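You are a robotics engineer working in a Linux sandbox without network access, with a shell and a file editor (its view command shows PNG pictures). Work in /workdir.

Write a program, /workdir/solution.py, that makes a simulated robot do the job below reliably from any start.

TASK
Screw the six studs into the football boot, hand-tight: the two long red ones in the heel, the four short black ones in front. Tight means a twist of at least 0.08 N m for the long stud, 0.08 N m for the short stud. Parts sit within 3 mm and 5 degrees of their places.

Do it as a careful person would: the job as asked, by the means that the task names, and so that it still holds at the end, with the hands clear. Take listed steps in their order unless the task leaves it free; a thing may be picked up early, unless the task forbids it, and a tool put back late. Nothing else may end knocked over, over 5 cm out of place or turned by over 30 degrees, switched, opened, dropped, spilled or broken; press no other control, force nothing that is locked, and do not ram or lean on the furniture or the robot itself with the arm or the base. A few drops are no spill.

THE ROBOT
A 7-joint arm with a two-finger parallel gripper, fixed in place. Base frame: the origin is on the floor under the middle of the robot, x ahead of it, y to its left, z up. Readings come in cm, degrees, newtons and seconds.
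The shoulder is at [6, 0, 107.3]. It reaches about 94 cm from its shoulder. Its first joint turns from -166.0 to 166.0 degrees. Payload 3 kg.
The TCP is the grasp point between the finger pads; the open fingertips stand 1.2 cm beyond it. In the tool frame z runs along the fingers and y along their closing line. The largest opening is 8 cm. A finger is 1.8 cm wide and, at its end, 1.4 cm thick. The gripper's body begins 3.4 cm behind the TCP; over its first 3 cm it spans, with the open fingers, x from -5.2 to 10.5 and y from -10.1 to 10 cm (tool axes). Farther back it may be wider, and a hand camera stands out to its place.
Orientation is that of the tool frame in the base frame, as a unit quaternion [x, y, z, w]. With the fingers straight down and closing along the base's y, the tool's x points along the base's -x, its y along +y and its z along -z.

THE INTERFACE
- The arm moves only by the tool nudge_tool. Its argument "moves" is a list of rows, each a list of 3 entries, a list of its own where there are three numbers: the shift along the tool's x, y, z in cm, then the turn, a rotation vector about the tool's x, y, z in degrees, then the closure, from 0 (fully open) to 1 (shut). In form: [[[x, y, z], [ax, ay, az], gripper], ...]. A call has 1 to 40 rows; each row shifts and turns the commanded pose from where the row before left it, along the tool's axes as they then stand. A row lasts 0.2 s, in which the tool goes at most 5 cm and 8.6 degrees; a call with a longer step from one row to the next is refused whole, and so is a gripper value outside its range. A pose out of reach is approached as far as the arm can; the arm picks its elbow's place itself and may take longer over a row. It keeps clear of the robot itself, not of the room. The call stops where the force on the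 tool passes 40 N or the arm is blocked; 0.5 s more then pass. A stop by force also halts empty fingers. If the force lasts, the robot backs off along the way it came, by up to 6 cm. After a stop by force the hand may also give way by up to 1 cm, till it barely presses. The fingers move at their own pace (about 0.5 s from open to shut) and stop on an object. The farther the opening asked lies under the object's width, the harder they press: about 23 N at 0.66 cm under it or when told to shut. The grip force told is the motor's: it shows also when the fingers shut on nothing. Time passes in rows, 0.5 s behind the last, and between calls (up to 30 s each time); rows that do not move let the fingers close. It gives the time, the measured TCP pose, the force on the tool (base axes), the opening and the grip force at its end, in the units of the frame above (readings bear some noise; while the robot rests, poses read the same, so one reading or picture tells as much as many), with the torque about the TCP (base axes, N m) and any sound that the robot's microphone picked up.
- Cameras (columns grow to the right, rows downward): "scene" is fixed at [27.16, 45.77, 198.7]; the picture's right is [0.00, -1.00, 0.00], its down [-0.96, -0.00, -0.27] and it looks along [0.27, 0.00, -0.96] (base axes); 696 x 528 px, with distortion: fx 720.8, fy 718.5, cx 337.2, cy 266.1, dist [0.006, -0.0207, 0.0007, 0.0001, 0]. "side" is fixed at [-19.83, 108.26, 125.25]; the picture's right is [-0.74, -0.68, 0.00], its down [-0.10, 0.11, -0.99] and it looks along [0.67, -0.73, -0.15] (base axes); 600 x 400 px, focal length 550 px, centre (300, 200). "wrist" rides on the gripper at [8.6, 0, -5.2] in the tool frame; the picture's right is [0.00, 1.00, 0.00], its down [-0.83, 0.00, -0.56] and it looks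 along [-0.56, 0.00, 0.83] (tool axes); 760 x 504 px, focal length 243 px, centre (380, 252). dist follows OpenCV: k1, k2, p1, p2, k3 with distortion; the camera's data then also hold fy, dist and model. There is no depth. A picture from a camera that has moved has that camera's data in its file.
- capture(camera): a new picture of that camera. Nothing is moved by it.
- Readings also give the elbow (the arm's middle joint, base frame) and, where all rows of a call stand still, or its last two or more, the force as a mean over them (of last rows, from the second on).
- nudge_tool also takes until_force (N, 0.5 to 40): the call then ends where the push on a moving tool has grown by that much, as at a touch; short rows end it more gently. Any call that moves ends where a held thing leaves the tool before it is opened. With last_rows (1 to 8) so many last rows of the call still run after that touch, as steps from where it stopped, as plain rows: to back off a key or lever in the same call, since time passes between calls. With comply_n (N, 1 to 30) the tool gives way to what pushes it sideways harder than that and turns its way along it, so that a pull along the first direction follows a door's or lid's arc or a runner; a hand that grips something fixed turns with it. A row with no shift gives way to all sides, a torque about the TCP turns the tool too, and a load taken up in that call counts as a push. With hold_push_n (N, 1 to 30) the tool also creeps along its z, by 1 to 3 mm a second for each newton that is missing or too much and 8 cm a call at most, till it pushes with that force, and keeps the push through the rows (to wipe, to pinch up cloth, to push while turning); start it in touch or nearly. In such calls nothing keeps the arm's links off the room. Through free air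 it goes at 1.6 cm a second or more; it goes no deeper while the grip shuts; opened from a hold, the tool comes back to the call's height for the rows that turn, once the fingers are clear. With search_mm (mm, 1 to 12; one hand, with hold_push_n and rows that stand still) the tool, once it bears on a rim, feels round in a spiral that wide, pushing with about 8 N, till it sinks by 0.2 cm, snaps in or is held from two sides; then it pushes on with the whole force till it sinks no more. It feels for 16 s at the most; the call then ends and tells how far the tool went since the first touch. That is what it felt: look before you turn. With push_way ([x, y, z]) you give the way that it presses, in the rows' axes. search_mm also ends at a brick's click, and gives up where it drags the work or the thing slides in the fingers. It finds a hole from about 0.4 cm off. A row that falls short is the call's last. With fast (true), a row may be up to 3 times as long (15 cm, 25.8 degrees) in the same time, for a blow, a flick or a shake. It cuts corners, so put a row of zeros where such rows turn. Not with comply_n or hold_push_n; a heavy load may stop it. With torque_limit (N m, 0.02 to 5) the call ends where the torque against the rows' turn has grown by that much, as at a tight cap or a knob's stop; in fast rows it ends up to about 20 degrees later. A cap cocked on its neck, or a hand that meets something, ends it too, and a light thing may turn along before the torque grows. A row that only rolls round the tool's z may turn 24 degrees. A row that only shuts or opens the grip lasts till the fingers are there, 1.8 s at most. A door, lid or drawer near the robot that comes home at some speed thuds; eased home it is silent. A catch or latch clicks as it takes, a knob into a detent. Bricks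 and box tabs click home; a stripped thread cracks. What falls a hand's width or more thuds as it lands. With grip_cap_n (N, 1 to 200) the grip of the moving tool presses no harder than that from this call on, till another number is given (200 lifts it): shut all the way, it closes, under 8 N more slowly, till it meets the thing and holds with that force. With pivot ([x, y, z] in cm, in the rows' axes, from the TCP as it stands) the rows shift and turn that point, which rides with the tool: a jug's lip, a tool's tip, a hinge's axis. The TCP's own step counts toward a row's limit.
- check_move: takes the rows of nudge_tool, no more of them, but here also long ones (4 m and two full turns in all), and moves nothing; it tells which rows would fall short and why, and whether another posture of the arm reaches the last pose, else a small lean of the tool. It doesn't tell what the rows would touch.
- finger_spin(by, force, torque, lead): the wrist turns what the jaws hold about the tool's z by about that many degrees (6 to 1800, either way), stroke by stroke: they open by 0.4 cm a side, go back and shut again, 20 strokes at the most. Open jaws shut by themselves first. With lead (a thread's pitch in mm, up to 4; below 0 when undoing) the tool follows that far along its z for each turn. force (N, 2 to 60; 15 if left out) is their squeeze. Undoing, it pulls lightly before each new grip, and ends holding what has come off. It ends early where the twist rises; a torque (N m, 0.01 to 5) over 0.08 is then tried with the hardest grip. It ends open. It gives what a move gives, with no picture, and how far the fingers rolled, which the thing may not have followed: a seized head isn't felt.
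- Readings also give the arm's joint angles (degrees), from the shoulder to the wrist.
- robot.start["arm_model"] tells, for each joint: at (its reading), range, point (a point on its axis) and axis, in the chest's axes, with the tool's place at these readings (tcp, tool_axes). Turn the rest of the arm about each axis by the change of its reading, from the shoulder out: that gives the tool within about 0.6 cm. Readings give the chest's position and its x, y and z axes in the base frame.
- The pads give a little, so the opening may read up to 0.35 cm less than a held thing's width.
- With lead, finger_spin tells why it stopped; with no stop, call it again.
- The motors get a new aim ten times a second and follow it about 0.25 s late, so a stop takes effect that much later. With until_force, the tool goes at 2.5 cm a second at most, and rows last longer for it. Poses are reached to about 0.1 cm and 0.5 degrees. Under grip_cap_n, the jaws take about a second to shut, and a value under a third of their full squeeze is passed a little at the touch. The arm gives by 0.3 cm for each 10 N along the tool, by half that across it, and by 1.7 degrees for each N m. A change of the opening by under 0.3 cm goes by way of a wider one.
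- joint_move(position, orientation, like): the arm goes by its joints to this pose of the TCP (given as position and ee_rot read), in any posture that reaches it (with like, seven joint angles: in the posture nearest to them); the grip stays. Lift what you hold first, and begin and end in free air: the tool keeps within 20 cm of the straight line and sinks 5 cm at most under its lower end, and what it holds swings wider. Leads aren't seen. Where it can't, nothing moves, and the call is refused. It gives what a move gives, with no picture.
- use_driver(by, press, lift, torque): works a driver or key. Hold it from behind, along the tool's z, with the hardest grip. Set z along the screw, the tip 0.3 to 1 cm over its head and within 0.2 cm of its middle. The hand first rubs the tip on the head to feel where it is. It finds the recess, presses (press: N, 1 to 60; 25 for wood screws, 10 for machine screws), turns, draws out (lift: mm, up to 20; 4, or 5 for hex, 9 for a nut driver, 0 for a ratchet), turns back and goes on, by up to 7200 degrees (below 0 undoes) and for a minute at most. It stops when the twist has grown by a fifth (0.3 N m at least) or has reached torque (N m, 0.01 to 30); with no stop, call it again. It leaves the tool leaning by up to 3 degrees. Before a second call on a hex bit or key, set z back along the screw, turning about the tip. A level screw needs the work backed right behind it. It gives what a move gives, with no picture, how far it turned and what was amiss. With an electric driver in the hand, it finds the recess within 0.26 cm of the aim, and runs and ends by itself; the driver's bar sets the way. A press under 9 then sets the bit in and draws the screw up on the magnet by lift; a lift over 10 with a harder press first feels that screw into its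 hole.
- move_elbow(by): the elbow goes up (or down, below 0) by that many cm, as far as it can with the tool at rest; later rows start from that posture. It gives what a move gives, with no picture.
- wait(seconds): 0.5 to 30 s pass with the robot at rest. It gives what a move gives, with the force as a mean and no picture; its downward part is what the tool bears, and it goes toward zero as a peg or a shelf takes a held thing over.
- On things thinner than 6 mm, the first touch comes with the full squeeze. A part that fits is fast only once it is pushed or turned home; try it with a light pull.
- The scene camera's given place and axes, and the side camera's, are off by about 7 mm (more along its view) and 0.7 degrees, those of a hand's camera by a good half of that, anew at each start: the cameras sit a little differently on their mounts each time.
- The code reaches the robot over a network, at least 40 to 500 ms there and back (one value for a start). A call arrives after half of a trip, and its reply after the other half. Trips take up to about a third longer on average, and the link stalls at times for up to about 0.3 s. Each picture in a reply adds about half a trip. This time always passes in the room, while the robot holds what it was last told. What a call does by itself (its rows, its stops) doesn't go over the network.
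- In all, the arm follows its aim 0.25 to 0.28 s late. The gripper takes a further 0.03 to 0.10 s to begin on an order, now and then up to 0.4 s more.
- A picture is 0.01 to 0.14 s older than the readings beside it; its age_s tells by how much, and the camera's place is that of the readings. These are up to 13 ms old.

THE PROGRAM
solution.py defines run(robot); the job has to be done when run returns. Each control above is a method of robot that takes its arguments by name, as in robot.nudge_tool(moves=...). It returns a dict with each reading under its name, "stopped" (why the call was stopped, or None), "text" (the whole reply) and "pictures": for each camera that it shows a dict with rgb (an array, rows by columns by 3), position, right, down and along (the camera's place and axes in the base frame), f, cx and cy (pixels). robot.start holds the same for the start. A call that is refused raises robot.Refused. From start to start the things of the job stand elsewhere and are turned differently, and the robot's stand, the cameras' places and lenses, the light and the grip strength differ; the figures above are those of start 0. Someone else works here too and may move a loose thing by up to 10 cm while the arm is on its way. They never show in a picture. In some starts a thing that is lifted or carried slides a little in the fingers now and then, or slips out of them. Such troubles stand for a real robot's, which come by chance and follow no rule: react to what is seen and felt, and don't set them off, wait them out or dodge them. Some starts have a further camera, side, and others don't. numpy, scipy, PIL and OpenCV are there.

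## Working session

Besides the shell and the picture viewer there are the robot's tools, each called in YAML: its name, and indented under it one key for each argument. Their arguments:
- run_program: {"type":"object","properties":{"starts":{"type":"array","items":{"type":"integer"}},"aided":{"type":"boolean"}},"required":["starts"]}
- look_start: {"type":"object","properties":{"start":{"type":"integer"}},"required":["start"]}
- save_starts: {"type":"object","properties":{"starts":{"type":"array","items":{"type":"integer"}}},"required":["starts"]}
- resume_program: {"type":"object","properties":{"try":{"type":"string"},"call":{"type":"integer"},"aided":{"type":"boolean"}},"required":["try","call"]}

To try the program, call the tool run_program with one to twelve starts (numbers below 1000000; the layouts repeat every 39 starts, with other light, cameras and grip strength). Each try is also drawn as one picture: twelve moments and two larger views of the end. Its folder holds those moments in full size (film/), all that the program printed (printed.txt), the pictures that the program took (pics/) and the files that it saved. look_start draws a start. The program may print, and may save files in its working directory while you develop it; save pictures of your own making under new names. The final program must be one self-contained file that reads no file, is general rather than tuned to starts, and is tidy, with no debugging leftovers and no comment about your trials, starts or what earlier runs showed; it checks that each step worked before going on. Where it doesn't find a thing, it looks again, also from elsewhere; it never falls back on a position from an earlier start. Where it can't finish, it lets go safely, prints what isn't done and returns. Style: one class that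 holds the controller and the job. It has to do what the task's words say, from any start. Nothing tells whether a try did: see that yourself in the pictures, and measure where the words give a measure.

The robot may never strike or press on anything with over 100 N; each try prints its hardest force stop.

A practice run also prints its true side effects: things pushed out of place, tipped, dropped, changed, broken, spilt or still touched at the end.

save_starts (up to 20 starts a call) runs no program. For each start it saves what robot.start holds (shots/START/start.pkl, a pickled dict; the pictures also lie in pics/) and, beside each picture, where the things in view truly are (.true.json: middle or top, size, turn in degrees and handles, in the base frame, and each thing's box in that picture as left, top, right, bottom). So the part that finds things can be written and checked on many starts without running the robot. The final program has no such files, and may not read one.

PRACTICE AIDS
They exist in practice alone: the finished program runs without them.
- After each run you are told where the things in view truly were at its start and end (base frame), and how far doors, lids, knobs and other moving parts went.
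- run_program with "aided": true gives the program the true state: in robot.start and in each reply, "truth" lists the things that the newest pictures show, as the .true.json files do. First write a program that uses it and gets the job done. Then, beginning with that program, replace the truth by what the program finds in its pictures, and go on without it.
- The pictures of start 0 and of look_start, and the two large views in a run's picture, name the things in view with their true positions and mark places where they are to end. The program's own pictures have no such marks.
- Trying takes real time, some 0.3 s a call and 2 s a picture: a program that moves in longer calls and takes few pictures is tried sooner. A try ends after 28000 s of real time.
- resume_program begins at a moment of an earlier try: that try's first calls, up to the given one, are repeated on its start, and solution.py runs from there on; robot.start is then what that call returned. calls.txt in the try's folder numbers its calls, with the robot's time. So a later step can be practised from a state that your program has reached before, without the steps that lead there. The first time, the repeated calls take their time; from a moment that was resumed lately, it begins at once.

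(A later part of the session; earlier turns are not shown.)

```bash
cd /workdir && sed -n 1215,1250p solution.py; grep -n "def fetch" -A32 solution.py; grep -n "def set_fingers" -A22 solution.py; grep -nE "thud|slip|fell|left the|sound|leaves" solution.py
```

```text
        return places[best], turns[best]

    def set_down(self):
        stud, (place, turn) = self.held, self.plan_set_down()
        self.travel(place + 2 * UP, turn)
        self.glide(place + 1.0 * UP, turn, step=0.3, until_force=3)
        self.glide(place - 0.5 * UP, turn, step=0.08, until_force=2.5)
        stud.middle = self.place + self.turn @ stud.middle
        self.set_fingers(self.reading["opening"] + 1.2)
        self.studs.insert(0, stud)
        self.glide(self.place - self.APPROACH * turn[:, 2], step=0.8)

    # ------------------------------------------------------------------ screwing in

    def socket_pose(self, socket, yaw, lean, height):
        """The pose that holds a stud whose seat is that high over the socket."""
        seat, turn = self.sockets[socket] + height * UP, attitude(yaw, lean)
        return self.grip_place(seat, UP, turn, lean, self.PAD_OVER_SEAT), turn

    def sweep(self, socket, lean):
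        """The longest clockwise stroke possible over a socket at that lean: first yaw and span."""
        yaws = np.arange(360.0, 0, -10)
        places, turns = self.socket_pose(socket, yaws, lean, 0.1)
        held, self.held = self.held, None
        free = np.isfinite(self.rate(places, turns, self.STROKE_OPENING, approach=2 * UP))
        self.held = held
        joints = self.postures(places, turns)[0]
        onward = free & np.roll(free, -1) & (abs(np.roll(joints, -1, 0) - joints).max(1) < 25)
        spans = [np.r_[np.roll(onward, -i), False].argmin() for i in range(len(yaws))]
        first = int(np.argmax(spans))
        return (yaws[first], 10 * spans[first]) if spans[first] > 1 else None

    def caught(self):
        """Whether the thread's mouth holds the shank from two sides."""
        start, side, stops = self.place + 0.03 * UP, self.turn[:, 1], []
        for way in (1, -1):
1392:    def fetch(self, socket):
1393-        """Starts a stud in the socket, or brings one into a better pose for that. A stud that
1394-        is in the socket's way comes first, next those on the sole and those not yet tried."""
1395-        studs = [stud for stud in self.studs if stud.long == (socket in self.HEEL)]
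1396-        if not studs:
1397-            raise RuntimeError("no stud of that kind is in sight")
1398-        stud = min(studs, key=lambda stud: (
1399-            size(stud.middle - self.sockets[socket]) > 2.1,
1400-            len(self.attempts_at(stud)) - 2 * (stud.middle[2] > self.origin[2])))
1401-        self.attempts.append(Record(middle=stud.middle, turn=np.eye(3)))
1402-        self.set_fingers(6.0)
1403-        views = self.inspect(stud)
1404-        if self.adopt(stud):
1405-            self.set_fingers(self.STROKE_OPENING)
1406-        elif self.pick_up(stud, views, socket):
1407-            self.start_thread(socket)
1408-        else:
1409-            self.set_down()
1410-
1411-    def finish(self, socket):
1412-        """Tightens the socket's stud, and checks that it is down on the sole."""
1413-        self.tighten(socket)
1414-        self.glide(self.place + 2.5 * UP, step=0.8)
1415-        if min(self.standing[socket].height, self.height_seen(socket)) > 0.15:
1416-            raise RuntimeError("the stud binds before it is down on the sole")
1417-        self.done.add(socket)
1418-        print(f"The {self.SOCKET_NAMES[socket]} stud is in and tight.")
1419-
1420-    def let_go(self):
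1421-        """Frees the hand without dropping anything, and draws it back. A stud that does not
1422-        follow a light pull has caught its thread and stays where it is."""
1423-        if self.held and not self.glide(self.place + 2 * UP, step=0.3, until_force=8):
1424-            try:
190:    def set_fingers(self, width):
191-        self.width = width
192-        if width:
193-            self.held = None
194-        self.nudge([(STILL, STILL)])
195-        return self.reading["opening"]
196-
197-    def way_over(self, start, goal, height):
198-        """Poses that rise straight to a height, cross by the joints and come straight down,
199-        with their least clearance and how much that falls short."""
200-        ends = np.maximum([start[0], goal[0]], (-np.inf, -np.inf, height))
201-        joints = np.linspace(*self.postures(ends, np.array([start[1], goal[1]]))[0], 60)
202-        points, _, places, turns = self.chain(joints)
203-        places, turns = map(np.concatenate, zip(
204-            straight(*start, places[0], turns[0], 40), (places, turns),
205-            straight(places[-1], turns[-1], *goal, 40)))
206-        room = self.hand_room(places, turns, self.reading["opening"]).min(0)
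207-        room[40:-40] = np.minimum(room[40:-40], self.arm_room(points))
208-        shortfall = max(0, min(1.2, room[0], room[-1]) - 0.15 - room.min())
209-        return Record(places=places, turns=turns, room=room.min(), shortfall=shortfall)
210-
211-    def lowest_way(self, start, goal):
212-        best = Record(shortfall=np.inf)
161:                raise RuntimeError("the stud slipped out of the fingers")
254:        raise RuntimeError("the arm fell short of its aim")
808:        and leaves pale background out of it."""
```

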